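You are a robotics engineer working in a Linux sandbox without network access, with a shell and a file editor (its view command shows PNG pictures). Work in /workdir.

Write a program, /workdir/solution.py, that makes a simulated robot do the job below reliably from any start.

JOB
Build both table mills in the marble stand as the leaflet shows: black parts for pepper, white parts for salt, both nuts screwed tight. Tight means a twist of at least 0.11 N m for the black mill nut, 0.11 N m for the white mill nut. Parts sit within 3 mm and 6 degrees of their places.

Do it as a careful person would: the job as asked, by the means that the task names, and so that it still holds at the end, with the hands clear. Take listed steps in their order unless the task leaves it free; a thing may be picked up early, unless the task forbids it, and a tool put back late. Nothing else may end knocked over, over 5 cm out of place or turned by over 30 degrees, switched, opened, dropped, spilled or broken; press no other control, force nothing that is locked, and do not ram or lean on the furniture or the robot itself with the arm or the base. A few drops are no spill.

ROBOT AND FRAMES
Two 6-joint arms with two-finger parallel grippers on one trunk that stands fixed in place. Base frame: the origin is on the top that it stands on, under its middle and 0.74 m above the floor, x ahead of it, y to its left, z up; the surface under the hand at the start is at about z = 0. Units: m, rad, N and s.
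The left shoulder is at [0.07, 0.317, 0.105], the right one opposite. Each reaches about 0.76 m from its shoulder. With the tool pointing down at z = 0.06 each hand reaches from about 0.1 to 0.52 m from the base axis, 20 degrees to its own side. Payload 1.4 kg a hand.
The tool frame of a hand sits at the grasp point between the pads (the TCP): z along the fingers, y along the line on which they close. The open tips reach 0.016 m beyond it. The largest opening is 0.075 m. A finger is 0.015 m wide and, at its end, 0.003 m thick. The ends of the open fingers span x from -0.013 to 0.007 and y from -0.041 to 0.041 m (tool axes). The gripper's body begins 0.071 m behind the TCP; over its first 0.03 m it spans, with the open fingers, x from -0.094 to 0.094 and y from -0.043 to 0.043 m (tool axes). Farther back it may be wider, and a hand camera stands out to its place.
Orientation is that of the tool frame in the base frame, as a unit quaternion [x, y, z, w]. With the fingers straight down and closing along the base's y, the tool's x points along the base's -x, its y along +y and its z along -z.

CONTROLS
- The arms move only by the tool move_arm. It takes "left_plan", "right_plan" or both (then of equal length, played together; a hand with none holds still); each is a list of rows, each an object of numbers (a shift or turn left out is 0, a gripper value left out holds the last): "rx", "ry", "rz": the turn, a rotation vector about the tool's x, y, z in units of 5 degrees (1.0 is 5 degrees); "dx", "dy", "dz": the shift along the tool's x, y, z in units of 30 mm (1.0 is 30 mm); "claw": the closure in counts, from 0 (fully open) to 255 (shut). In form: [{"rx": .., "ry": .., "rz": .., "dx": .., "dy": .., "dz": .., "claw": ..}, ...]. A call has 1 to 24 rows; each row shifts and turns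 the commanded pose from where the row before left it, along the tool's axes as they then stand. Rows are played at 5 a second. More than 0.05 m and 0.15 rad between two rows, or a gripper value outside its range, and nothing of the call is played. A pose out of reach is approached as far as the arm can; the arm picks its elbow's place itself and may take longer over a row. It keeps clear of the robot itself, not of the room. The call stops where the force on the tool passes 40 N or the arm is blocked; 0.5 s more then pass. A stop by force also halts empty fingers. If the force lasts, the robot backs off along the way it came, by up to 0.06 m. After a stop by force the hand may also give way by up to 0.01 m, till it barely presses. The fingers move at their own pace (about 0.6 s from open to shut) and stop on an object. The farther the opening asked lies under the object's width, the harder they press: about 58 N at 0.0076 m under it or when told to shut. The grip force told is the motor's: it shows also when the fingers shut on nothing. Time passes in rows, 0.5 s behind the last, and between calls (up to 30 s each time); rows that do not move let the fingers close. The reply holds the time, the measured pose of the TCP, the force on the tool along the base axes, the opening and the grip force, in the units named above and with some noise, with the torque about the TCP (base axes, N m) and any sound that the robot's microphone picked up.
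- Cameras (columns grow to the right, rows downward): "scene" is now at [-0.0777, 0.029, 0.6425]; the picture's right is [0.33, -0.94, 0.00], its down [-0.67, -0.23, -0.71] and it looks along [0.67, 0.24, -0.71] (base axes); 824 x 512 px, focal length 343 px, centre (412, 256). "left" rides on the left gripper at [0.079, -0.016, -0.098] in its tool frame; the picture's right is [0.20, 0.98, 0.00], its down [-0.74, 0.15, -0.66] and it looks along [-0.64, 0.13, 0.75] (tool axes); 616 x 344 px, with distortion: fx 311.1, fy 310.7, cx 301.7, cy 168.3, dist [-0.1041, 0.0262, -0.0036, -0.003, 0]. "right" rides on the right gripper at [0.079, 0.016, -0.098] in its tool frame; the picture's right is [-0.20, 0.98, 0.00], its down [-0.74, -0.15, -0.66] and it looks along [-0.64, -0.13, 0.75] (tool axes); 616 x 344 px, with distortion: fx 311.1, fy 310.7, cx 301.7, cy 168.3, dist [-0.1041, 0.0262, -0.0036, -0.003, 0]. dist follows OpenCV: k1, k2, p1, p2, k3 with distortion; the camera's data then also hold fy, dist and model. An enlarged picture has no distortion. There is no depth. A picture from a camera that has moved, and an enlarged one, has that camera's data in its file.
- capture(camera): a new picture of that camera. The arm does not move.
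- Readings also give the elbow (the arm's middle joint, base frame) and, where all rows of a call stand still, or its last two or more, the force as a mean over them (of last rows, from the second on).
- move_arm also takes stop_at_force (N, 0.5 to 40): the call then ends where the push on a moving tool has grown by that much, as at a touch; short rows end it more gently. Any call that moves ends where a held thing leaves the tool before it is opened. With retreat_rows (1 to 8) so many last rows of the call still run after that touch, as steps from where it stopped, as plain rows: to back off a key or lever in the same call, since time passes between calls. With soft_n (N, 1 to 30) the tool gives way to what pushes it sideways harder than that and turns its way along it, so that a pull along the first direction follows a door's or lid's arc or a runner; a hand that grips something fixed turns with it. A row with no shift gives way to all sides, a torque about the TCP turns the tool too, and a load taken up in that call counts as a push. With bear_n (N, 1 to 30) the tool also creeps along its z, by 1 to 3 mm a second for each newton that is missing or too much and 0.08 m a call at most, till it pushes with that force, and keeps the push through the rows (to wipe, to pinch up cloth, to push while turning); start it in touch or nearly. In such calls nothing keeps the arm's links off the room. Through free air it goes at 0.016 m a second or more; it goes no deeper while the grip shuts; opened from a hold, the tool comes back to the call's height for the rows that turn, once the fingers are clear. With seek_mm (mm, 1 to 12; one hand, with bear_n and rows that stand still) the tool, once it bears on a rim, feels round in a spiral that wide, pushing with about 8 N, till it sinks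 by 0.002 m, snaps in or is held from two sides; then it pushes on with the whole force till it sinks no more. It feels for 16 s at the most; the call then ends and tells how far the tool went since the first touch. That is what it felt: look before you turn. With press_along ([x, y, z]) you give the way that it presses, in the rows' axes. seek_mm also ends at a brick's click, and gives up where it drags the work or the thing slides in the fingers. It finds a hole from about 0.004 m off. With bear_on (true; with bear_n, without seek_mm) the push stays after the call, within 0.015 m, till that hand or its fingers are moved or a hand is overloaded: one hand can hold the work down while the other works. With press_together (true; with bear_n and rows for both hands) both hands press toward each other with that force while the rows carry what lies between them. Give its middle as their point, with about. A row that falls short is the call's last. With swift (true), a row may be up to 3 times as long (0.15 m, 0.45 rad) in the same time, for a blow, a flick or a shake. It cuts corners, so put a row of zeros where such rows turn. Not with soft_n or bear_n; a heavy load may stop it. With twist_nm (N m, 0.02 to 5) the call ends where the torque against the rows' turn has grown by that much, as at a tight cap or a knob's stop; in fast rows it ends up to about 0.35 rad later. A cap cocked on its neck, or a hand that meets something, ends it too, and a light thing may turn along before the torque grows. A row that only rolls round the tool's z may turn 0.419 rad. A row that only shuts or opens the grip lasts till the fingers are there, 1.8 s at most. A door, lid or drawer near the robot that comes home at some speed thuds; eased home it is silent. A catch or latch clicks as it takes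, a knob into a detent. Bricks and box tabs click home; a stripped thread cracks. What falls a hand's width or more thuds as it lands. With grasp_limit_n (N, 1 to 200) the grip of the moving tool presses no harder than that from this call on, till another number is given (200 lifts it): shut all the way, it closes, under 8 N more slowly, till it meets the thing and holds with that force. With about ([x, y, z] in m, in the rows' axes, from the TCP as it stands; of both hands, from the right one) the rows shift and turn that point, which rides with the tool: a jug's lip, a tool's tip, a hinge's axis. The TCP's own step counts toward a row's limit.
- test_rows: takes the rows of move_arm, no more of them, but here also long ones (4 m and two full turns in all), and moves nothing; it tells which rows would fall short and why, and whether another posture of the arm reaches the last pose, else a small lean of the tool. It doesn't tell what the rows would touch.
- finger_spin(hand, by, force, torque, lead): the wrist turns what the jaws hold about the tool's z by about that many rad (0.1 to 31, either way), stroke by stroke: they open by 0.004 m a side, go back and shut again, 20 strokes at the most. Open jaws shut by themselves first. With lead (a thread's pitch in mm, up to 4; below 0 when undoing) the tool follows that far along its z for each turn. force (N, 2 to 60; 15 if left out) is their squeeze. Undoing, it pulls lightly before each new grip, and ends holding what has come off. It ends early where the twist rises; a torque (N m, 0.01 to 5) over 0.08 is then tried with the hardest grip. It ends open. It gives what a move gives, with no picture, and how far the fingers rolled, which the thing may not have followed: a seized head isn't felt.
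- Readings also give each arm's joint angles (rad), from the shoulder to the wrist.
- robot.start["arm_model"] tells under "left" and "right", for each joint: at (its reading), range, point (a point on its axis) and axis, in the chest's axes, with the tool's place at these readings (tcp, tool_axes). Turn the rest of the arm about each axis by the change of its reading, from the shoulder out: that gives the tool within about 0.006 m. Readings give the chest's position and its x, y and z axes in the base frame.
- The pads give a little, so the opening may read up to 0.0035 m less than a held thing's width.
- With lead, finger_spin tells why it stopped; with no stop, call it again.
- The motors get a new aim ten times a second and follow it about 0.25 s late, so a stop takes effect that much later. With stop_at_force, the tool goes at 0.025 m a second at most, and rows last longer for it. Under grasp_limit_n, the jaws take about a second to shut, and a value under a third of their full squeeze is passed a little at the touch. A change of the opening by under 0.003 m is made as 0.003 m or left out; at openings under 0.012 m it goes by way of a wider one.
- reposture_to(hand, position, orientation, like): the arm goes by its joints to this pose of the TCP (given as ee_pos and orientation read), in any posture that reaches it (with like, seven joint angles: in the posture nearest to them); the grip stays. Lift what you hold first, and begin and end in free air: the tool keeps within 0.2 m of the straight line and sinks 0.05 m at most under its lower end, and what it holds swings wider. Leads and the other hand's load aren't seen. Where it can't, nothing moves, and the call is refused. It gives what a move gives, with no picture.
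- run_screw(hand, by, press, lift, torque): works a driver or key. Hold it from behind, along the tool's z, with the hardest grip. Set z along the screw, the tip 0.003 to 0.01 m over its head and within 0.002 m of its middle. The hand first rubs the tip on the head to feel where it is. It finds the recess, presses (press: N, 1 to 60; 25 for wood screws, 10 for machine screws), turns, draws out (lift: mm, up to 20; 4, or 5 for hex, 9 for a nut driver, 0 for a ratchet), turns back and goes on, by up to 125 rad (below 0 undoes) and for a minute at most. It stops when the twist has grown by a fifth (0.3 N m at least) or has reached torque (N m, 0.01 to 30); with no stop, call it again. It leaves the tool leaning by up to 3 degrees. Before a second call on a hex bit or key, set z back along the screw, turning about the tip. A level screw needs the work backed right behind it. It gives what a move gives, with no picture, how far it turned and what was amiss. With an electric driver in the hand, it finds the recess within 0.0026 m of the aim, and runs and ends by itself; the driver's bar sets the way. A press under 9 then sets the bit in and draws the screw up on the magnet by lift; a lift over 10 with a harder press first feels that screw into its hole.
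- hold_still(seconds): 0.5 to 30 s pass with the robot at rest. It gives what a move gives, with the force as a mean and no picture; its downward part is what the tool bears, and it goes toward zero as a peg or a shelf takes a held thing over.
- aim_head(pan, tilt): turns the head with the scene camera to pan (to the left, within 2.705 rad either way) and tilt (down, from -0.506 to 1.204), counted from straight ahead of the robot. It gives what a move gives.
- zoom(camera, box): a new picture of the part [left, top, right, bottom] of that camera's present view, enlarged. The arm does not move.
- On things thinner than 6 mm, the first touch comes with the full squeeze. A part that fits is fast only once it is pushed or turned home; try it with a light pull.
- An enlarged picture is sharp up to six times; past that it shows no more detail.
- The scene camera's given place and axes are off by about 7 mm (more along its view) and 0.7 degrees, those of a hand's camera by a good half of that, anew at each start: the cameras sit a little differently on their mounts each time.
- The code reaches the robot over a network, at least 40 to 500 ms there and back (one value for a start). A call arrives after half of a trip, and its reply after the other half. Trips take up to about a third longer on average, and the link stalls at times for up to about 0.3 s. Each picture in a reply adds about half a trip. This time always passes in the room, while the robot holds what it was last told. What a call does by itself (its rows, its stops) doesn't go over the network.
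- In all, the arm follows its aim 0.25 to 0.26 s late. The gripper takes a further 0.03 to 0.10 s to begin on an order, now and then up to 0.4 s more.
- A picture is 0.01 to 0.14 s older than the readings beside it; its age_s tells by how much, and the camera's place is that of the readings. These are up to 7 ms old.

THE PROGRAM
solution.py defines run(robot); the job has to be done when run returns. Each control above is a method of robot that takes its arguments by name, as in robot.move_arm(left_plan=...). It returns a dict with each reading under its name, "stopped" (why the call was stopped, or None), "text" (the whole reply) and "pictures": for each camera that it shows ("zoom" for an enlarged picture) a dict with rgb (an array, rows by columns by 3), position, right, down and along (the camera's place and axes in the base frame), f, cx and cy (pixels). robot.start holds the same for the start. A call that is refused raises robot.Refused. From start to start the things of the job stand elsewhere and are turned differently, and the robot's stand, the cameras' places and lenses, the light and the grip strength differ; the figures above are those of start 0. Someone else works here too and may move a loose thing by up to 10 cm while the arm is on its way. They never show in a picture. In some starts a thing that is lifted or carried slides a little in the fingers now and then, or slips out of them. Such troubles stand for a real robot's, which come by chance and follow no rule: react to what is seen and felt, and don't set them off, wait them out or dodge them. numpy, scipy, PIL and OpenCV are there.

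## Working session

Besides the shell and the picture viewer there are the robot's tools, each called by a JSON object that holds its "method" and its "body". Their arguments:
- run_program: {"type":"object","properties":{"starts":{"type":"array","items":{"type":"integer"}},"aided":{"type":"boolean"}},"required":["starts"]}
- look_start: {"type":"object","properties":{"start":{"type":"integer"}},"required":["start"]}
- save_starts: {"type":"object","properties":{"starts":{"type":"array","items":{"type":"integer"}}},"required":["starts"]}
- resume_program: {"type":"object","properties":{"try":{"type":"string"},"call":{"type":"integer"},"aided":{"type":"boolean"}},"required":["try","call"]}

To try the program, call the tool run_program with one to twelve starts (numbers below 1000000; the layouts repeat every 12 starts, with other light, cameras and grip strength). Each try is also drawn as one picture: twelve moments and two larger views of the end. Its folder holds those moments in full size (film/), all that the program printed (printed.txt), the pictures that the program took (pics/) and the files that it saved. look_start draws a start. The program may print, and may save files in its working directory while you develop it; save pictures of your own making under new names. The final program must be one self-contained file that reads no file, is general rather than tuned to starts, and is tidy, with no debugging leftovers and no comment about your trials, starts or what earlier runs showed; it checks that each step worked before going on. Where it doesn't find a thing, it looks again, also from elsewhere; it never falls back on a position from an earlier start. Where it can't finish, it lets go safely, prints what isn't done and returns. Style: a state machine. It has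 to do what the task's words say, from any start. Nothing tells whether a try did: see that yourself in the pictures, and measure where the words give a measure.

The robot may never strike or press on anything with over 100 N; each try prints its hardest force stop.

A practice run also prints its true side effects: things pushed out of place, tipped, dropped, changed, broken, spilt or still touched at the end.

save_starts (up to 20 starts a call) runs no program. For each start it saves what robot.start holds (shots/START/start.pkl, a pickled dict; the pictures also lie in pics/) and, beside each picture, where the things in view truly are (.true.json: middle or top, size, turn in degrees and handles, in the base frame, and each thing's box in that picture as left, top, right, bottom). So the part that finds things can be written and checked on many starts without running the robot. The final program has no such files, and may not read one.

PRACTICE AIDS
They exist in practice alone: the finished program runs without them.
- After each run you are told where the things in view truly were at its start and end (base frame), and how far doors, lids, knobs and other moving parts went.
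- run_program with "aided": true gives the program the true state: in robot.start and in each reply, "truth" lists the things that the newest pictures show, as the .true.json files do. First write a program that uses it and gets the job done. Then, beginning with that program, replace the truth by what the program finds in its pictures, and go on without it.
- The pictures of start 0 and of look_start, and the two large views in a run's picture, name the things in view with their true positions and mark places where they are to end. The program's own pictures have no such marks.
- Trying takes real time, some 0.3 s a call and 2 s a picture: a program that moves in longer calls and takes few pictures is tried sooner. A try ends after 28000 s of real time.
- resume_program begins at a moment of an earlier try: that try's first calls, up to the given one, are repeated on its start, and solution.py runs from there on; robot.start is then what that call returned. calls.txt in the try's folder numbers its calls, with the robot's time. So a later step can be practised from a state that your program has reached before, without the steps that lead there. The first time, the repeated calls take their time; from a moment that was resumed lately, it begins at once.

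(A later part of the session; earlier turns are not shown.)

```bash
cd /workdir/dev; cat p8_pick.py
```

```text
# ---------------------------------------------------------------------------------- picking and putting down

# How high over a part's underside the fingertips take it.
HOLDS = {"jar": 0.076, "spring": 0.011, "ring": 0.012, "cone": 0.009, "crown": 0.025, "nut": 0.005}
# The tilts from which a part rights itself.
TOPPLES = {"jar": 0.25, "spring": 0.55, "ring": 0.8, "cone": 0.5, "crown": 0.65, "nut": 0.8}
GRIP_FORCE = 30
# Heights of a part's underside over the well's floor: where it may catch on its way in, each with the
# play that it has there; and where it is let go.
GATES = {"jar": [(0.014, 1.2 * MM)], "spring": [(0.148, 1.5 * MM), (0.140, 0.7 * MM)],
         "ring": [(0.148, 4 * MM), (0.102, 0.95 * MM)], "cone": [(0.148, 1.5 * MM), (0.140, 0.6 * MM)],
         "crown": [(0.148, 4 * MM), (0.103, 1.2 * MM), (0.096, 0.7 * MM)], "nut": [(0.149, 1.2 * MM)]}
HOVERS = {kind: gates[0][0] + 0.025 for kind, gates in GATES.items()}
RELEASES = {"jar": 0.0, "spring": 0.112, "ring": 0.096, "cone": 0.120, "crown": 0.090, "nut": 0.146}


class Gone(Trouble):
    """A part is not where it was thought to be."""


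def table_leans(kind, hold):
    """The leans at which the hand can stand a part on the table that it holds at this height of it."""
    return np.arange(-0.5, 0.62 + 7.5 * (hold if kind == "jar" else SHAPES[kind].height / 2), 0.05)


def holds_on(thing):
    """The stretches of a part's height where the fingertips may take it; None for taking it by its ends."""
    height = thing.shape.height
    if thing.lying and thing.kind == "jar":
        return [(0.03, 0.078), (0.122, 0.138)]      # its body and its shaft
    if thing.lying:
        return [(height / 2,) * 2] + [None] * (thing.kind != "spring")
    return [(HOLDS[thing.kind] if thing.upright else height - HOLDS["nut" if height < 0.03 else thing.kind],) * 2]


def borne_out(fit, least):
    """Whether a close look shows the part. A spring's outline is faint, but its coils are full of detail."""
    if fit.shape is SHAPES["spring"]:
        return fit.score > least - 0.1 and fit.detail().mean() > (0.4 if fit.score > least + 0.1 else 0.8)
    return fit.score > least


def lies_after_all(fit):
    """Whether a close look shows a spring lying with one end toward the camera; from afar it seems to stand."""
    middle = fit.pose.on_axis(fit.shape.height / 2)
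    axis = unit((middle - fit.view.eye) * vec(1, 1, 0))
    lying = Pose.along(middle - axis * fit.shape.height / 2, axis)
    return Fit(fit.view, fit.shape, lying, 0.003, vec(0.05, 0.05, 0.3), fit.screens).run().score > fit.score + 0.12


class Grasp:
    """How an arm is to get at a part: with the tool at `pose` to grip it, or to push it from there by `stroke`.

    The hand takes its first look from `back` behind that pose.
    """

    def __init__(self, arm, thing, pose, opening, back, stroke=None):
        self.arm, self.thing, self.pose, self.opening, self.back, self.stroke = arm, thing, pose, opening, back, stroke

    def goal(self):
        """The tool's pose in the arm's readings, going by where this arm last saw the part."""
        return self.thing.sightings.get(self.arm, self.thing.pose) * self.thing.pose.inverse() * self.pose

    def allowed(self, margin=0.0):
        """Whether the robot would make this grasp's moves, even if the part lay off by the margin."""
        self.arm.open(self.opening)
        goal = self.goal()
        shifts = [-goal.axis * self.back * t for t in (1, 0.5, 0)] + [level(angle) * margin for angle in TURNS[::6]]
        shifts += [UP * 0.03] if self.stroke is None else [self.stroke / 2, self.stroke]
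        return self.arm.reaches([goal.shifted(shift) for shift in shifts])


class Picker:
    """Takes parts off the table and puts them down again."""

    STROKES = (0.055, 0.085, 0.12)      # of a push

    def __init__(self, crew):
        self.crew, self.world = crew, crew.world
        self.whim = 0.0     # how much chance has a say in its choices, so that a failure does not repeat itself

    def explore(self, rate, low, high, count):
        """Rates random points of a box, then more around the cheapest; gives the best free ones of unlike tool axes.

        `rate` takes an array for each of the box's sides; it gives arrays: cost, whether free, tool axes, and more.
        """
        points = self.crew.chance.uniform(low, high, (count, len(low)))
        ratings = rate(*points.T)
        for spread in (0.05, 0.02):
            seeds = points[np.argsort(ratings[0])[:25]].repeat(12, axis=0)
            more = np.clip(self.crew.chance.normal(seeds, spread * np.subtract(high, low)), low, high)
            points, ratings = np.vstack([points, more]), [np.concatenate(pair) for pair in zip(ratings, rate(*more.T))]
        cost, free, R, *rest = ratings
        free, chosen = np.nonzero(free)[0], []
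        while len(free) and len(chosen) < 30:
            best = free[np.argmin(cost[free])]
            chosen.append([values[best] for values in (cost, R, *rest)])
            free = free[norm((R[free] - R[best]).reshape(-1, 9)) > 0.2]
        return chosen

    def leans_over(self, mill, kind, leans):
        """Which of these leans leave the left hand enough ways to bring a part over its mill."""
        steps = np.arange(0.1, 0.71, 0.05)
        R = pointing(*grid(TURNS, steps))
        tips = mill.well + UP * (HOLDS[kind] + HOVERS[kind])
        slack = self.crew.left.chain.solve(tips - R @ TIPS, R)[1].reshape(len(TURNS), -1)
        return np.interp(leans, steps, (slack > 0.15).sum(axis=0), left=0, right=0) >= (7 if kind == "nut" else 3)

    def planner_for(self, arm, thing, opening):
        """A planner for work at this part, and the height of what the part rests on.

        The robot's own limits go by the arm's readings, so they are shifted by as much as these are off there.
        """
        floor = max(thing.pose.point(thing.shape.corners)[:, 2].min(), 0.0)
        under = [slab for slab, least in ((BOARD, 0.005), (STAND, 0.02)) if floor > least]
        planner = self.crew.planner(arm, opening, without=[thing] + under)
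        off = thing.middle - thing.middle_for(arm)
        planner.chain = Chain(arm.chain.side, off)
        planner.solids += [(shape, pose.shifted(off)) for shape, pose in World.KEEP_OUT if arm in thing.sightings]
        return planner, floor

    @staticmethod
    def unseen(arm, thing, p, R, solids):
        """For each pose of the tool, the share of the part that is hidden from the hand's camera."""
        eyes = p + R @ arm.camera.place
        solids = [(shape, pose) for shape, pose in solids if shape.gap(pose, thing.middle[None])[0] < 0.2]
        points = thing.middle + circle(0, 0, 0.003, thing.shape.radius + 0.003)[:40:10]
        return np.mean([any_hides(solids, eyes, point) for point in points], axis=0)

    def grasps(self, arm, thing, mill, holds, cramped):
        """This arm's best free grasps, as (cost, Grasp); each fits the part in or serves toward that.

        For a `cramped` place, the fingers open less, the hand may lean any way and it comes nearer for its first look.
        """
        shape, kind, axis = thing.shape, thing.kind, thing.pose.axis
        endwise, holds = holds is None, holds or (shape.height / 2,) * 2
        width, tall = shape.height if endwise else shape.width_at(holds[0]), kind == "jar" and thing.upright
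        opening, back = min(width + (0.012 if cramped else 0.02), WIDEST), 0.055 if cramped and not tall else 0.08
        planner, floor = self.planner_for(arm, thing, opening)
        by_shaft, screens = bool(width < shape.radius), planner.solids
        planner.solids = screens + [(JAR_BODY, thing.pose)] * by_shaft

        def rate(yaw, lean, side, hold):
            R = pointing(bearing(axis) + np.pi * ((yaw > 0) + endwise / 2) if thing.lying else yaw, lean, side)
            depth = (shape.radius - 0.001 - 0.008 * np.abs(np.sin(lean))) / np.cos(lean)
            depth = np.clip(depth, 0, 0.012) * thing.lying
            tips = thing.pose.p + axis * hold[:, None] + R[..., 2] * depth[:, None]
            if thing.upright:
                cost = np.abs(lean - 0.35) + 1.5 * ~(self.leans_over(mill, kind, lean) & (arm is self.crew.left))
            elif endwise:
                cost = 4 + np.abs(lean - 0.3)
            else:
                up = -np.einsum("nij,i->nj", R, axis)
                wanted = np.arctan2(up[:, 0], up[:, 2])[:, None] + np.pi * np.arange(1 + shape.reversible)
                tilt = vec(*(np.abs(wrap(row[:, None] - table_leans(kind, height))).min()
                             for row, height in zip(wanted, hold)))
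                cost = 3 * tilt + 1.5 * (tilt > TOPPLES[kind]) + by_shaft
                cost += 0.6 * (thing.lying & shape.reversible & (lean < 0))
            lower_tip = tips[:, 2] - floor - opening / 2 * np.abs(np.sin(side))
            p = tips + UP * np.maximum(0.003 * cramped - lower_tip, 0)[:, None] - R @ TIPS
            ways = [p - R[..., 2] * back * t for t in np.linspace(0, 1, 5)] + [p + UP * 0.03]
            q, slack, room = planner.judge(np.stack(ways, axis=1), R[:, None], floor)
            cost += planner.discomfort(slack, room) + 0.25 * np.abs(q[:, 0, 5]) + 3 * np.abs(side) + 0.5 * cramped
            cost += sum(1.5 * np.exp(-norm((R - other).reshape(-1, 9)) ** 2) for other in thing.shunned)
            free = room > -0.003
            cost[free] += 2 * sum(self.unseen(arm, thing, ways[k][free], R[free], screens) for k in (0, 4))
            return cost, free, R, p

        least = 0.5 if tall else -0.8 if cramped else 0.1 if thing.upright else -0.5
        most, sway = (0.8, 0.5 * (not tall)) if cramped else (0.65, 0.0)
        low, high = (-np.pi, least, -sway, holds[0]), (np.pi, most, sway, holds[1])
        found = self.explore(rate, low, high, 2400 if cramped else 400)
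        return [(cost, Grasp(arm, thing, Pose(p, R), opening, back)) for cost, R, p in found]

    def awkwardness(self, points):
        """How far these points lie from where a hand works best."""
        return np.min([np.abs(norm(points - arm.chain.base) - 0.33) for arm in self.crew.arms], axis=0)

    def push_offs(self, arm, thing):
        """This arm's best pushes with shut fingers that get a part more into the open, as (cost, Grasp)."""
        planner, floor = self.planner_for(arm, thing, 0.0)
        strokes = np.array([level(angle) * length for angle in TURNS for length in self.STROKES])
        body = thing.pose.point(filling(thing.shape)[:, :3])
        centre = thing.pose.on_axis(min(thing.shape.height / 2, 0.045))
        paths = body + (strokes[:, None] * np.linspace(0, 1, 10)[:, None])[:, :, None]
        space = clearance(planner.solids, paths, 0.003, most=0.06)
        useful = (space.min(axis=1) > min(space[0, 0], 0.002) - 0.002) & (space[:, -1] > min(space[0, 0] + 0.008, 0.05))
        useful &= self.awkwardness(centre + strokes) < max(self.awkwardness(centre) - 0.01, 0.17)
        strokes, space = strokes[useful], space[useful, -1]
        if not len(strokes):
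            return []

        def rate(number, yaw, lean, side, gap, aside):
            number = np.minimum(number.astype(int), len(strokes) - 1)
            stroke, way, R = strokes[number], unit(strokes[number]), pointing(yaw, lean, side)
            gap = gap + ((centre - body) @ way.T).max(axis=0)
            behind = np.cross(UP, way) * aside[:, None] * thing.shape.radius - way * gap[:, None]
            p = at_height(centre, floor + 0.006) + behind - R @ TIPS
            stations = [p - R[..., 2] * back for back in (0.06, 0.04, 0.02)]
            stations += [p + stroke * t for t in np.linspace(0, 1, 6)]
            q, slack, room = planner.judge(np.stack(stations, axis=1), R[:, None], floor)
            on_part = clearance([(thing.shape, thing.pose)], *planner.chain.balls(q[:, :4], planner.carried))
            free = (room > -0.003) & (on_part.min(axis=1) > 0)
            cost = planner.discomfort(slack, room) + 10 * ~free + 2 * np.abs(aside) + np.abs(side)
            cost += 10 * self.awkwardness(centre + stroke) - 40 * space[number] + 15 * norm(stroke)
            cost[free] += 4 * self.unseen(arm, thing, stations[0][free], R[free], planner.solids)
            return cost, free, R, p, stroke

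        low, high = (0, -np.pi, -0.65, -0.95, 0.011, -0.4), (len(strokes), np.pi, 0.65, 0.95, 0.023, 0.4)
        found = self.explore(rate, low, high, 4000)
        return [(cost, Grasp(arm, thing, Pose(p, R), 0.0, 0.06, stroke)) for cost, R, p, stroke in found]

    def choose(self, things, mill):
        """The most promising grasp of one of these parts; a push if none is free or many failed; else None."""
        def rank(offer):
            cost, grasp = offer
            return cost + grasp.thing.tries - grasp.thing.score + self.whim * self.crew.chance.random()

        pairs = list(itertools.product(self.crew.arms, things))
        grasps = (self.grasps(arm, thing, mill, holds, cramped)
                  for arm, thing in pairs for holds in holds_on(thing) for cramped in (False, True))
        pushes = (self.push_offs(arm, thing) for arm, thing in pairs)
        for offers in (pushes, grasps) if min(len(thing.shunned) for thing in things) % 4 == 3 else (grasps, pushes):
            offers = sorted(itertools.chain(*offers), key=rank)
            for margin, (_, grasp) in itertools.product((0.007, 0.002), offers[:50]):
                if grasp.allowed(margin):
                    return grasp
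        return None

    def shove(self, grasp):
        """Pushes a part out of a place where no grasp gets at it."""
        arm, thing = grasp.arm, grasp.thing
        if not self.find(grasp):
            return
        start = grasp.goal()
        arm.settle(start.shifted(-start.axis * 0.03), 0.002)
        if not arm.slide(start, step=0.005, stop_at_force=12):
            arm.slide(start.shifted(grasp.stroke), step=0.004, stop_at_force=12)
        arm.slide(arm.pose.shifted(-arm.pose.axis * 0.06), step=0.01)
        self.world.replace(thing, Thing(thing.kind, thing.colour, thing.pose.shifted(0.7 * grasp.stroke)))

    def look(self, arm, shape, guess, spread, tilt, others=()):
        view = arm.camera.look(guess.point(shape.corners), 1.5 * spread + 0.003)
        return Fit(view, shape, guess, spread, tilt, screens=arm.fingers() + list(others)).run()

    def furniture_by(self, thing, pose):
        """The furniture as placed for an arm that sees this part at this pose."""
        shift = pose.on_axis(thing.shape.height / 2) - thing.middle
        return [(shape, place.shifted(shift)) for shape, place in self.world.furniture()]

    def recognise(self, arm, thing):
        """Finds the part from where the hand waits; it may be of a like kind, or lie otherwise than was thought."""
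        doubt, wire = 0.024 if thing.rough else 0.013, thing.kind == "spring"
        guess = thing.sightings.get(arm, thing.pose)
        view = arm.camera.look(guess.point(thing.shape.corners), 3 * doubt)
        spread = lopsided(thing.middle - view.eye, doubt / 2, doubt)
        first = Fit(view, thing.shape, guess, spread, 0.07, arm.fingers()).run(4)
        view = arm.camera.look(first.pose.point(thing.shape.corners), 0.012 + thing.shape.radius / 2)
        middle = first.pose.on_axis(thing.shape.height / 2)
        screens = arm.fingers() + self.furniture_by(thing, first.pose)
        alike = next(kinds for kinds in Spot.KINDS.values() if thing.kind in kinds)
        kinds = {kind for kind, _ in self.world.wanted() if kind in alike}
        fits = [(thing.kind, Fit(view, thing.shape, first.pose, 0.003, 0.04, screens).run())]
        large, spread = thing.shape.radius > 0.02, lopsided(middle - view.eye, 0.005, 0.004)
        for lying in (False, True):
            if fits[0][1].score > (0.65 if large else 0.8) and lying and not thing.lying and not wire:
                break
            for kind in [thing.kind] if lying or large else sorted(kinds):
                for axis, height in stances(kind, lying):
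                    point = view.on_plane(view.project(middle), middle[2] - thing.rest_height + height)
                    guess = Pose.along(point - axis * SHAPES[kind].height / 2, axis)
                    fit = Fit(view, SHAPES[kind], guess, spread, vec(0.07, 0.07, 0.2), screens)
                    fits.append((kind, fit.run(3 if wire else 1)))
        merits = np.array([fit.evidence + 0.04 * (abs(fit.pose.axis @ thing.pose.axis) > 0.9) for _, fit in fits])
        if wire:    # the right pose of a spring is the one that takes in all its coils
            covered = np.array([fit.detail().sum() for _, fit in fits])
            merits += covered / (covered.max() + 1)
        self.fits = [fits[i] for i in np.argsort(-merits)]  #DBG
        kind, fit = fits[np.argmax(merits)]
        if fit.share < (0.45 if kind != "jar" else 0.3 if fit.score < 0.68 else 0.2) or not borne_out(fit, 0.55):
            raise Gone(f"the {thing} is not where it was seen")
        return Thing(kind, colour_of(fit, [thing.colour]), fit.pose, fit.score)

    def find(self, grasp):
        """Looks at the part from just behind the grasp, notes what it sees and tells whether the grasp still serves."""
        arm, thing = grasp.arm, grasp.thing
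        thing.tries += 0.3
        thing.shunned.append(grasp.pose.R)
        arm.open(grasp.opening)
        goal = grasp.goal()
        self.crew.travel(arm, arm.chain.solve(goal.p - goal.axis * grasp.back, goal.R)[0])
        seen = self.recognise(arm, thing)
        axis = seen.pose.axis * (-1 if seen.shape.reversible and seen.pose.axis @ thing.pose.axis < 0 else 1)
        off, surprise = seen.middle - thing.middle, norm(seen.middle - thing.middle_for(arm))
        same = seen.label == thing.label and angle_between(axis, thing.pose.axis) < 0.4
        if same and norm(off) < (0.015 if thing.rough else 0.06):
            thing.sightings[arm] = thing.pose.turned(turn_onto(thing.pose.axis, axis), thing.middle).shifted(off)
            return surprise < 0.028 and grasp.allowed()
        if seen.among(other for other in self.world.loose if other is not thing and other.colour == seen.colour):
            raise Gone(f"the {thing} was mistaken for the {seen}")
        self.world.replace(thing, seen)
        return False

    def pick(self, grasp):
        """Goes to the part and takes it; tells whether it did."""
        arm, thing = grasp.arm, grasp.thing
        if not self.find(grasp):
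            return False
        thing.opening = grasp.opening
        pose = thing.sightings.pop(arm)
        self.close_in(arm, thing, pose, grasp.pose.inverse() * thing.pose, self.furniture_by(thing, pose))
        self.world.loose.remove(thing)
        arm.slide(arm.pose.shifted(UP * 0.03), step=0.008)
        arm.check_load()
        arm.review_grip()
        return True

    def close_in(self, arm, thing, pose, grip, screens):
        """Steers the open hand, by its camera, until the part lies in it as `grip` says, and shuts it."""
        for back in (0.035, 0.012, 0.0, 0.0, 0.0):
            goal, far = pose * grip.inverse(), back > 0.02
            station = goal.shifted(-goal.axis * back)
            touched = arm.slide(station, step=0.008 if back else 0.004, stop_at_force=None if far else 12)
            fit = self.look(arm, thing.shape, pose, 0.005 if far else 0.003, 0.02, screens)
            if thing.kind == "spring" and thing.upright and lies_after_all(fit):
                raise Trouble(f"the {thing} does not stand as it seemed to")
            if borne_out(fit, 0.45):
                pose = fit.pose
            elif far or touched or not borne_out(fit, 0.3):
                raise Trouble(f"the {thing} was lost from sight")
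            miss = norm(arm.pose.local(pose.on_axis(thing.shape.height / 2)) - grip.on_axis(thing.shape.height / 2))
            if not back and miss < (0.003 if touched or thing.shape.radius > 0.02 else 0.0013):
                break
        if miss > 0.005:
            raise Trouble(f"the fingers did not get round the {thing}")
        arm.take(thing, pose, GRIP_FORCE)

    def resting_place(self, arm):
        """The tool's pose that stands the held part, as upright as it can, on a free spot that suits the left hand.

        A part that is going to topple is turned so that the next grasp can stand it up.
        """
        thing, world = arm.load, self.world
        shape, grip = thing.shape, arm.grip
        spots = np.stack(grid(np.arange(0.16, 0.5, 0.02), np.arange(-0.16, 0.6, 0.02), [0.012]), axis=1)
        reach = norm((spots - self.crew.left.chain.base)[:, :2])
        space = clearance(world.solids(), spots[:, None], shape.radius, most=0.07)
        merit = space - 0.2 * np.abs(reach - 0.33) - 0.05 * norm(spots - arm.pose.p)
        merit[(space < 0.02) | (reach < 0.2) | (reach > 0.5) | (norm(spots - arm.chain.base) > 0.58)] = -1
        order = np.argsort(-merit)[:60:3]
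        leans = table_leans(thing.kind, grip.local(TIPS)[2])
        heights = pointing(0.0, leans)[:, 2] @ grip.axis
        leans = np.r_[leans[np.argsort(-(np.abs(heights) if shape.reversible else heights))[:4]], 0.3]
        number, yaw, lean = grid(order, TURNS[::2], leans)
        R = pointing(yaw, lean)
        axis = R @ grip.axis
        tilt = np.arccos(np.abs(axis[:, 2]) if shape.reversible else axis[:, 2])
        cost = 4 * tilt - 20 * merit[number] + self.whim * self.crew.chance.random(len(R))
        planner, topples = self.crew.planner(arm, thing.opening), tilt > TOPPLES[thing.kind]
        if topples.any():
            tips, worries = spots[number[topples], None] + UP * np.c_[[0.02, 0.05]], []
            for turn, next_lean in ((0.0, -0.5), (np.pi, 0.65)):
                axes = pointing(bearing(axis[topples]) + turn, next_lean)[:, None]
                worries.append(planner.discomfort(*planner.judge(tips - axes @ TIPS, axes)[1:]))
            cost[topples] += 2 + 2 * np.minimum(np.minimum(*worries), 2)
        p = spots[number] - R @ grip.on_axis(shape.height / 2)
        p[:, 2] = -(grip.point(shape.corners) @ R[:, 2].T).min(axis=0)
        ways = np.stack([p, p + UP * 0.025, p - R[..., 2] * 0.06], axis=1)
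        q, slack, room = planner.judge(ways, R[:, None])
        best = np.argmin(cost + planner.discomfort(slack, room) + 0.25 * np.abs(q[:, 0, 5]))
        if room[best] < 0:
            raise Trouble(f"there is no free spot for the {thing}")
        return Pose(p[best], R[best])

    def put_down(self, arm):
        """Stands the held part on the table; if it has turned in the fingers on the way, chooses its place anew."""
        thing = arm.load
        for _ in range(2):
            goal, grip = self.resting_place(arm), arm.grip
            self.crew.travel(arm, arm.chain.solve(goal.p + UP * 0.025, goal.R)[0])
            arm.review_grip()
            if angle_between(grip.axis, arm.grip.axis) < 0.1:
                break
        arm.settle(goal.shifted(UP * 0.014), 0.002)
        arm.slide(goal.shifted(-UP * 0.016), step=0.002, stop_at_force=6)
        thing.pose = arm.pose * arm.grip
        arm.let_go()
        arm.slide(arm.pose.shifted(-arm.pose.axis * 0.06), step=0.01)
        self.world.replace(None, thing)
```

```bash
cd /workdir/dev; cat p4_world.py p7_scout.py
```

```text
# ---------------------------------------------------------------------------------- the world

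COLOURS = ("black", "white")
STEPS = ("jar", "spring", "ring", "cone", "crown", "nut")       # the leaflet's order
STEEL = ("spring", "crown")                                     # these fit either mill


class Thing:
    """A part of a mill; its pose has its origin in the middle of the part's underside."""

    def __init__(self, kind, colour, pose, score=1.0):
        self.kind, self.colour, self.pose, self.score = kind, "steel" if kind in STEEL else colour, pose, score
        self.shape, self.tries = SHAPES[kind], 0
        self.rough = False      # whether it was only seen from afar by a hand's camera that had no bearings
        self.shunned = []       # the tool's axes in the grasps that were tried on it
        self.sightings = {}     # by arm: its pose in that arm's readings
        self.opening = min(2 * self.shape.radius + 0.02, WIDEST)

    def __str__(self):
        return f"{self.colour} {self.kind}"

    @property
    def label(self):
        return self.kind, self.colour

    @property
    def middle(self):
        return self.pose.on_axis(self.shape.height / 2)

    def middle_for(self, arm):
        """Its middle in this arm's readings, as far as that is known."""
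        return self.sightings.get(arm, self.pose).on_axis(self.shape.height / 2)

    @property
    def upright(self):
        return self.pose.axis[2] > 0.7

    @property
    def lying(self):
        return abs(self.pose.axis[2]) <= 0.7

    @property
    def rest_height(self):
        """How high its middle is over what it rests on."""
        return self.shape.radius if self.lying else self.shape.height / 2

    def rest_at(self, middle):
        """Squares its pose to standing or lying, with its middle here."""
        axis = unit(self.pose.axis * (vec(1, 1, 0) if self.lying else UP))
        axis = axis * (-1 if self.shape.reversible and axis[2] < 0 else 1)
        self.pose = Pose.along(middle - axis * self.shape.height / 2, axis)

    def hidden(self, screens, eye):
        others = [(shape, pose) for shape, pose in screens if pose is not self.pose]
        return any_hides(others, self.pose.point(self.shape.corners[::4]), eye).mean() > 0.3

    def among(self, things):
        return any(self.kind == other.kind and norm(self.middle - other.middle) < 0.02 + self.shape.radius
                   for other in things)


class Mill:
    """One mill as far as it is built."""

    def __init__(self, colour):
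        self.colour, self.well = colour, None
        self.checked, self.tight = True, False  # whether its last part was seen to sit right; whether its nut is tight
        self.parts, self.shapes = [], []        # with each part, the shape of all up to it

    def __str__(self):
        return "pepper mill" if self.colour == "black" else "salt mill"

    @property
    def shape(self):
        return self.shapes[-1]

    def add(self, kind):
        self.shapes.append(self.shape.topped(SHAPES[kind], SEATS[kind]) if self.parts else SHAPES[kind])
        self.parts.append(kind)
        self.checked = False

    def remove(self):
        del self.parts[-1], self.shapes[-1]
        self.checked = True

    def needs(self):
        """The (kind, colour) of the parts that are still to come, in their order."""
        return [(kind, "steel" if kind in STEEL else self.colour) for kind in STEPS[len(self.parts):]]


class World:
    """What is known of the table, as (shape, pose) pairs and Things."""

    FEET = [(Block.slab(72, 200, 12), Pose((0.06, y, 0))) for y in (-0.3, 0.3)] + [(drum(54, 30), Pose((0.01, 0, 0)))]
    TURRETS = [(drum(42, 140), Pose((0.065, y, 0))) for y in (-0.3, 0.3)]
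    MAST = (drum(38, 700), ORIGIN)
    # The robot keeps its hands out of these, which lie over its arms' plates.
    KEEP_OUT = [(Balls(np.linspace(-0.072, 0.072, 9)[:, None] * vec(0, 1, 0), np.full(9, 0.039)),
                 Pose((0.06, y, 0.041)))
                for y in (-0.3, 0.3)]

    def __init__(self):
        self.room, self.clutter, self.loose = [], [], []
        self.stand = self.board = None
        self.mills = [Mill(colour) for colour in COLOURS]

    def fixtures(self, without=()):
        solids = self.FEET + self.room + [(STAND, self.stand)] * bool(self.stand and STAND not in without)
        return solids + [(mill.shape, Pose(mill.well)) for mill in self.mills if mill.parts and mill not in without]

    def furniture(self):
        """What stands fixed and may hide things."""
        return self.TURRETS + self.fixtures()

    def pegs(self):
        return [(PEG, self.board * Pose(peg)) for peg in PEGS] if self.board else []

    def solids(self, without=()):
        """What a hand has to keep clear of."""
        solids = self.fixtures(without) + self.clutter + self.pegs() + self.KEEP_OUT + [self.MAST]
        solids += [(BOARD, self.board)] * bool(self.board and BOARD not in without)
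        return solids + [(thing.shape, thing.pose) for thing in self.loose if thing not in without]

    def landmarks(self):
        """The solids whose edges are known."""
        solids = self.furniture() + [(PLATES, ORIGIN)] + [(BOARD, self.board)] * bool(self.board)
        solids = [(shape, pose) for shape, pose in solids if (shape.lines if isinstance(shape, Block) else shape.rims)]
        return solids[::-1] + [(thing.shape, thing.pose) for thing in self.loose if not thing.rough]

    def replace(self, old, new):
        """Notes a part that a hand has seen or put down, as resting squarely on what is under it."""
        new.rest_at(at_height(new.middle, self.floor(new.middle) + new.rest_height))
        new.tries, new.shunned, new.sightings = (old.tries, old.shunned, {}) if old else (0, [], {})
        self.loose = [thing for thing in self.loose if thing is not old] + [new]

    def slabs(self):
        return [(shape, pose) for shape, pose in ((STAND, self.stand), (BOARD, self.board)) if pose]

    def floor(self, point):
        """The height of what a part would stand on here."""
        under = [shape.height for shape, pose in self.slabs() if shape.gap(pose, at_height(point, 0.004)) < 0]
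        return max(under, default=0.0)

    @staticmethod
    def within_reach(points):
        x, y = points[..., 0], points[..., 1]
        return (np.hypot(x - 0.06, np.abs(y) - 0.3) < 0.68) & (x > -0.03) & (np.hypot(x, y) > 0.085)

    def wanted(self):
        """The (kind, colour) of each part that is not built in yet."""
        return [part for mill in self.mills for part in mill.needs()]


def less(wanted, things):
    """What remains of a list of (kind, colour) when these things are taken from it."""
    rest = list(wanted)
    for thing in things:
        if thing.label in rest:
            rest.remove(thing.label)
    return rest


def clearance(solids, centres, radii, most=0.04):
    """The least gap between any of the balls and any solid, up to `most`; balls lie along the last axis."""
    points = centres.reshape(-1, 3)
    radii = np.broadcast_to(radii, centres.shape[:-1]).ravel()
    gaps = np.full(len(points), most)
    for shape, pose in solids:
        corners = pose.point(shape.corners)
        low, high = corners.min(axis=0) - most, corners.max(axis=0) + most
        near = np.arange(len(points))
        for k in (2, 1, 0):
            near = near[(points[near, k] + radii[near] > low[k]) & (points[near, k] - radii[near] < high[k])]
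        if len(near):
            gaps[near] = np.minimum(gaps[near], shape.gap(pose, points[near]) - radii[near])
    return gaps.reshape(centres.shape[:-1]).min(axis=-1)


# ---------------------------------------------------------------------------------- looking about

def steep(points, eye):
    return unit(eye - points)[..., 2] > 0.67


class Scout:
    """Keeps the world up to date."""

    def __init__(self, crew):
        self.crew, self.world = crew, crew.world
        self.first_tones = self.last_glance = self.blind = self.lost_at = None
        self.mistaken = []      # Things that a close look did not bear out, or that no hand could get at

    def credible(self, thing):
        """Whether a sighting deserves a close look: a clear one gets two, a faint one none near a mistaken one."""
        offs = [norm(thing.middle - other.middle) for other in self.mistaken if other.kind == thing.kind]
        if thing.score > 0.62:
            return sum(off < 0.015 for off in offs) < 2
        return all(off > 0.005 + 2 * thing.shape.radius for off in offs)

    def survey(self):
        """Looks over the whole table with the head camera."""
        world, head = self.world, self.crew.head
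        top = TopView(head, 3)
        arms = [arm.body(0.85) for arm in self.crew.arms]
        world.room = world.room or find_room(top)
        find_stand(top, world, arms)
        survey = Survey(head, top, world, arms, 0.01, self.credible)
        world.board = find_board(top, head, survey.hidden) or world.board
        screens = survey.screens + [(thing.shape, thing.pose) for thing in world.loose if thing.kind == "jar"]
        wanted = less(world.wanted(), [arm.load for arm in self.crew.arms if arm.load])
        kept = [thing for thing in world.loose if thing.label in wanted and thing.hidden(screens, top.eye)]
        found = survey.run(less(wanted, kept))
        for thing in world.loose:
            if thing not in kept and thing.label in less(wanted, found + kept) and survey.shows(thing):
                kept.append(thing)
        survey.known = kept
        if self.first_tones is None:
            self.first_tones = top.tones()
        elif less(wanted, found + kept):
            survey.run_on_changes(less(wanted, kept), self.first_tones)
        same = {new: old for new in found for old in world.loose if old.tries and norm(new.middle - old.middle) < 0.012}
        world.loose = [same.get(thing, thing) for thing in found] + [thing for thing in kept if not thing.among(found)]
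        world.clutter = survey.clutter(kept)
        cells = np.stack(grid(np.arange(0, 0.7, 0.015), np.arange(-0.5, 0.8, 0.015), [0.008]), axis=1)
        bare = clearance(world.furniture() + [world.MAST], cells[:, None], 0.0) > 0.004
        cells = cells[bare & world.within_reach(cells)]
        odd = clearance(world.clutter, cells[:, None], 0.0) < 0
        odd &= top.sample(np.float32(survey.other_job), top.project(cells)) < 0.5
        self.blind = cells[odd | ~survey.covers(cells)]
        self.last_glance = self.glance()

    def glance(self):
        arms = [arm.body(1.2) for arm in self.crew.arms]
        return TopView(self.crew.head, 1), arms, list(self.world.loose)

    def unchanged(self):
        """Whether a glance shows the table as it was, but for what the arms did since."""
        (before, arms_before, things), (now, arms, _) = self.last_glance, self.glance()
        taken = [(thing.shape, thing.pose) for thing in things if thing not in self.world.loose]
        mills = [(drum(36, 165), Pose(mill.well)) for mill in self.world.mills]
        expected = now.shadow(arms_before + arms + taken + mills + self.world.room, 14)
        changed = opened(np.abs(now.foreign - before.foreign) > 0.5, disc(3)) & ~expected
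        self.last_glance = now, arms, list(self.world.loose)
        return not changed.any()

    def outlook(self, arm, worth):
        """The posture from which a hand's camera looks steeply down on the most of the blind cells, and their worth."""
        planner = self.crew.planner(arm, WIDEST)
        q = self.crew.chance.uniform((-1.9, -0.8, 0.7, 0.5, -1.1, -1.95), (1.9, 1.1, 2.2, 1.45, 1.1, 1.95), (6000, 6))
        p, R = arm.chain.links(q)[:2]
        eyes = p + R @ arm.camera.place
        fit = ((R @ arm.camera.sight)[:, 2] < -0.7) & (eyes[:, 2] > 0.2) & (eyes[:, 2] < 0.45)
        fit[fit] = (np.minimum(*planner.room(q[fit])) > 0.03) & (arm.chain.outreach(q[fit]) > 0.065)
        q, p, R, eyes = q[fit], p[fit], R[fit], eyes[fit]
        framed = arm.camera.frames((self.blind - p[:, None]) @ R) & steep(self.blind, eyes[:, None])
        views = []
        for i in np.argsort(-(framed @ worth))[:30]:
            hidden = any_hides(self.world.furniture(), self.blind[framed[i]], eyes[i])
            views.append((worth[framed[i]] @ ~hidden, q[i], arm))
        return max(views, key=lambda view: view[0])

    def search(self):
        """Looks with a hand's camera at what is unseen so far, first where a part was lost; tells whether it did."""
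        crew, world = self.crew, self.world
        if not len(self.blind):
            return False
        worth = np.exp(-(norm(self.blind - world.stand.p) / 0.45) ** 2)
        worth += 10 * np.exp(-(norm((self.blind - self.lost_at)[:, :2]) / 0.12) ** 2) if self.lost_at is not None else 0
        gain, posture, arm = max((self.outlook(arm, worth) for arm in crew.arms), key=lambda view: view[0])
        if gain < 0.8:
            return False
        arm.open(WIDEST)
        crew.travel(arm, posture)
        screens = crew.left.screens(arm.camera) + crew.right.screens(arm.camera)
        camera = arm.camera.with_bearings(world.landmarks(), screens)
        top, rough = TopView(camera, 2), camera.error is ORIGIN
        screens = [(shape, camera.error.inverse() * pose) for shape, pose in screens]
        survey = Survey(camera, top, world, screens, 0.06 if rough else 0.025, self.credible)
        survey.known = world.loose
        for thing in survey.run(less(world.wanted(), world.loose)):
            thing.rough = rough
            world.loose.append(thing)
            world.clutter = [(shape, pose) for shape, pose in world.clutter if shape.gap(pose, thing.middle) > 0.005]
        looked_at = arm.camera.frames(arm.pose.local(self.blind)) & (crew.chance.random(len(self.blind)) < 0.5)
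        self.blind = self.blind[~(steep(self.blind, top.eye) & (survey.covers(self.blind) | looked_at))]
        return True
```

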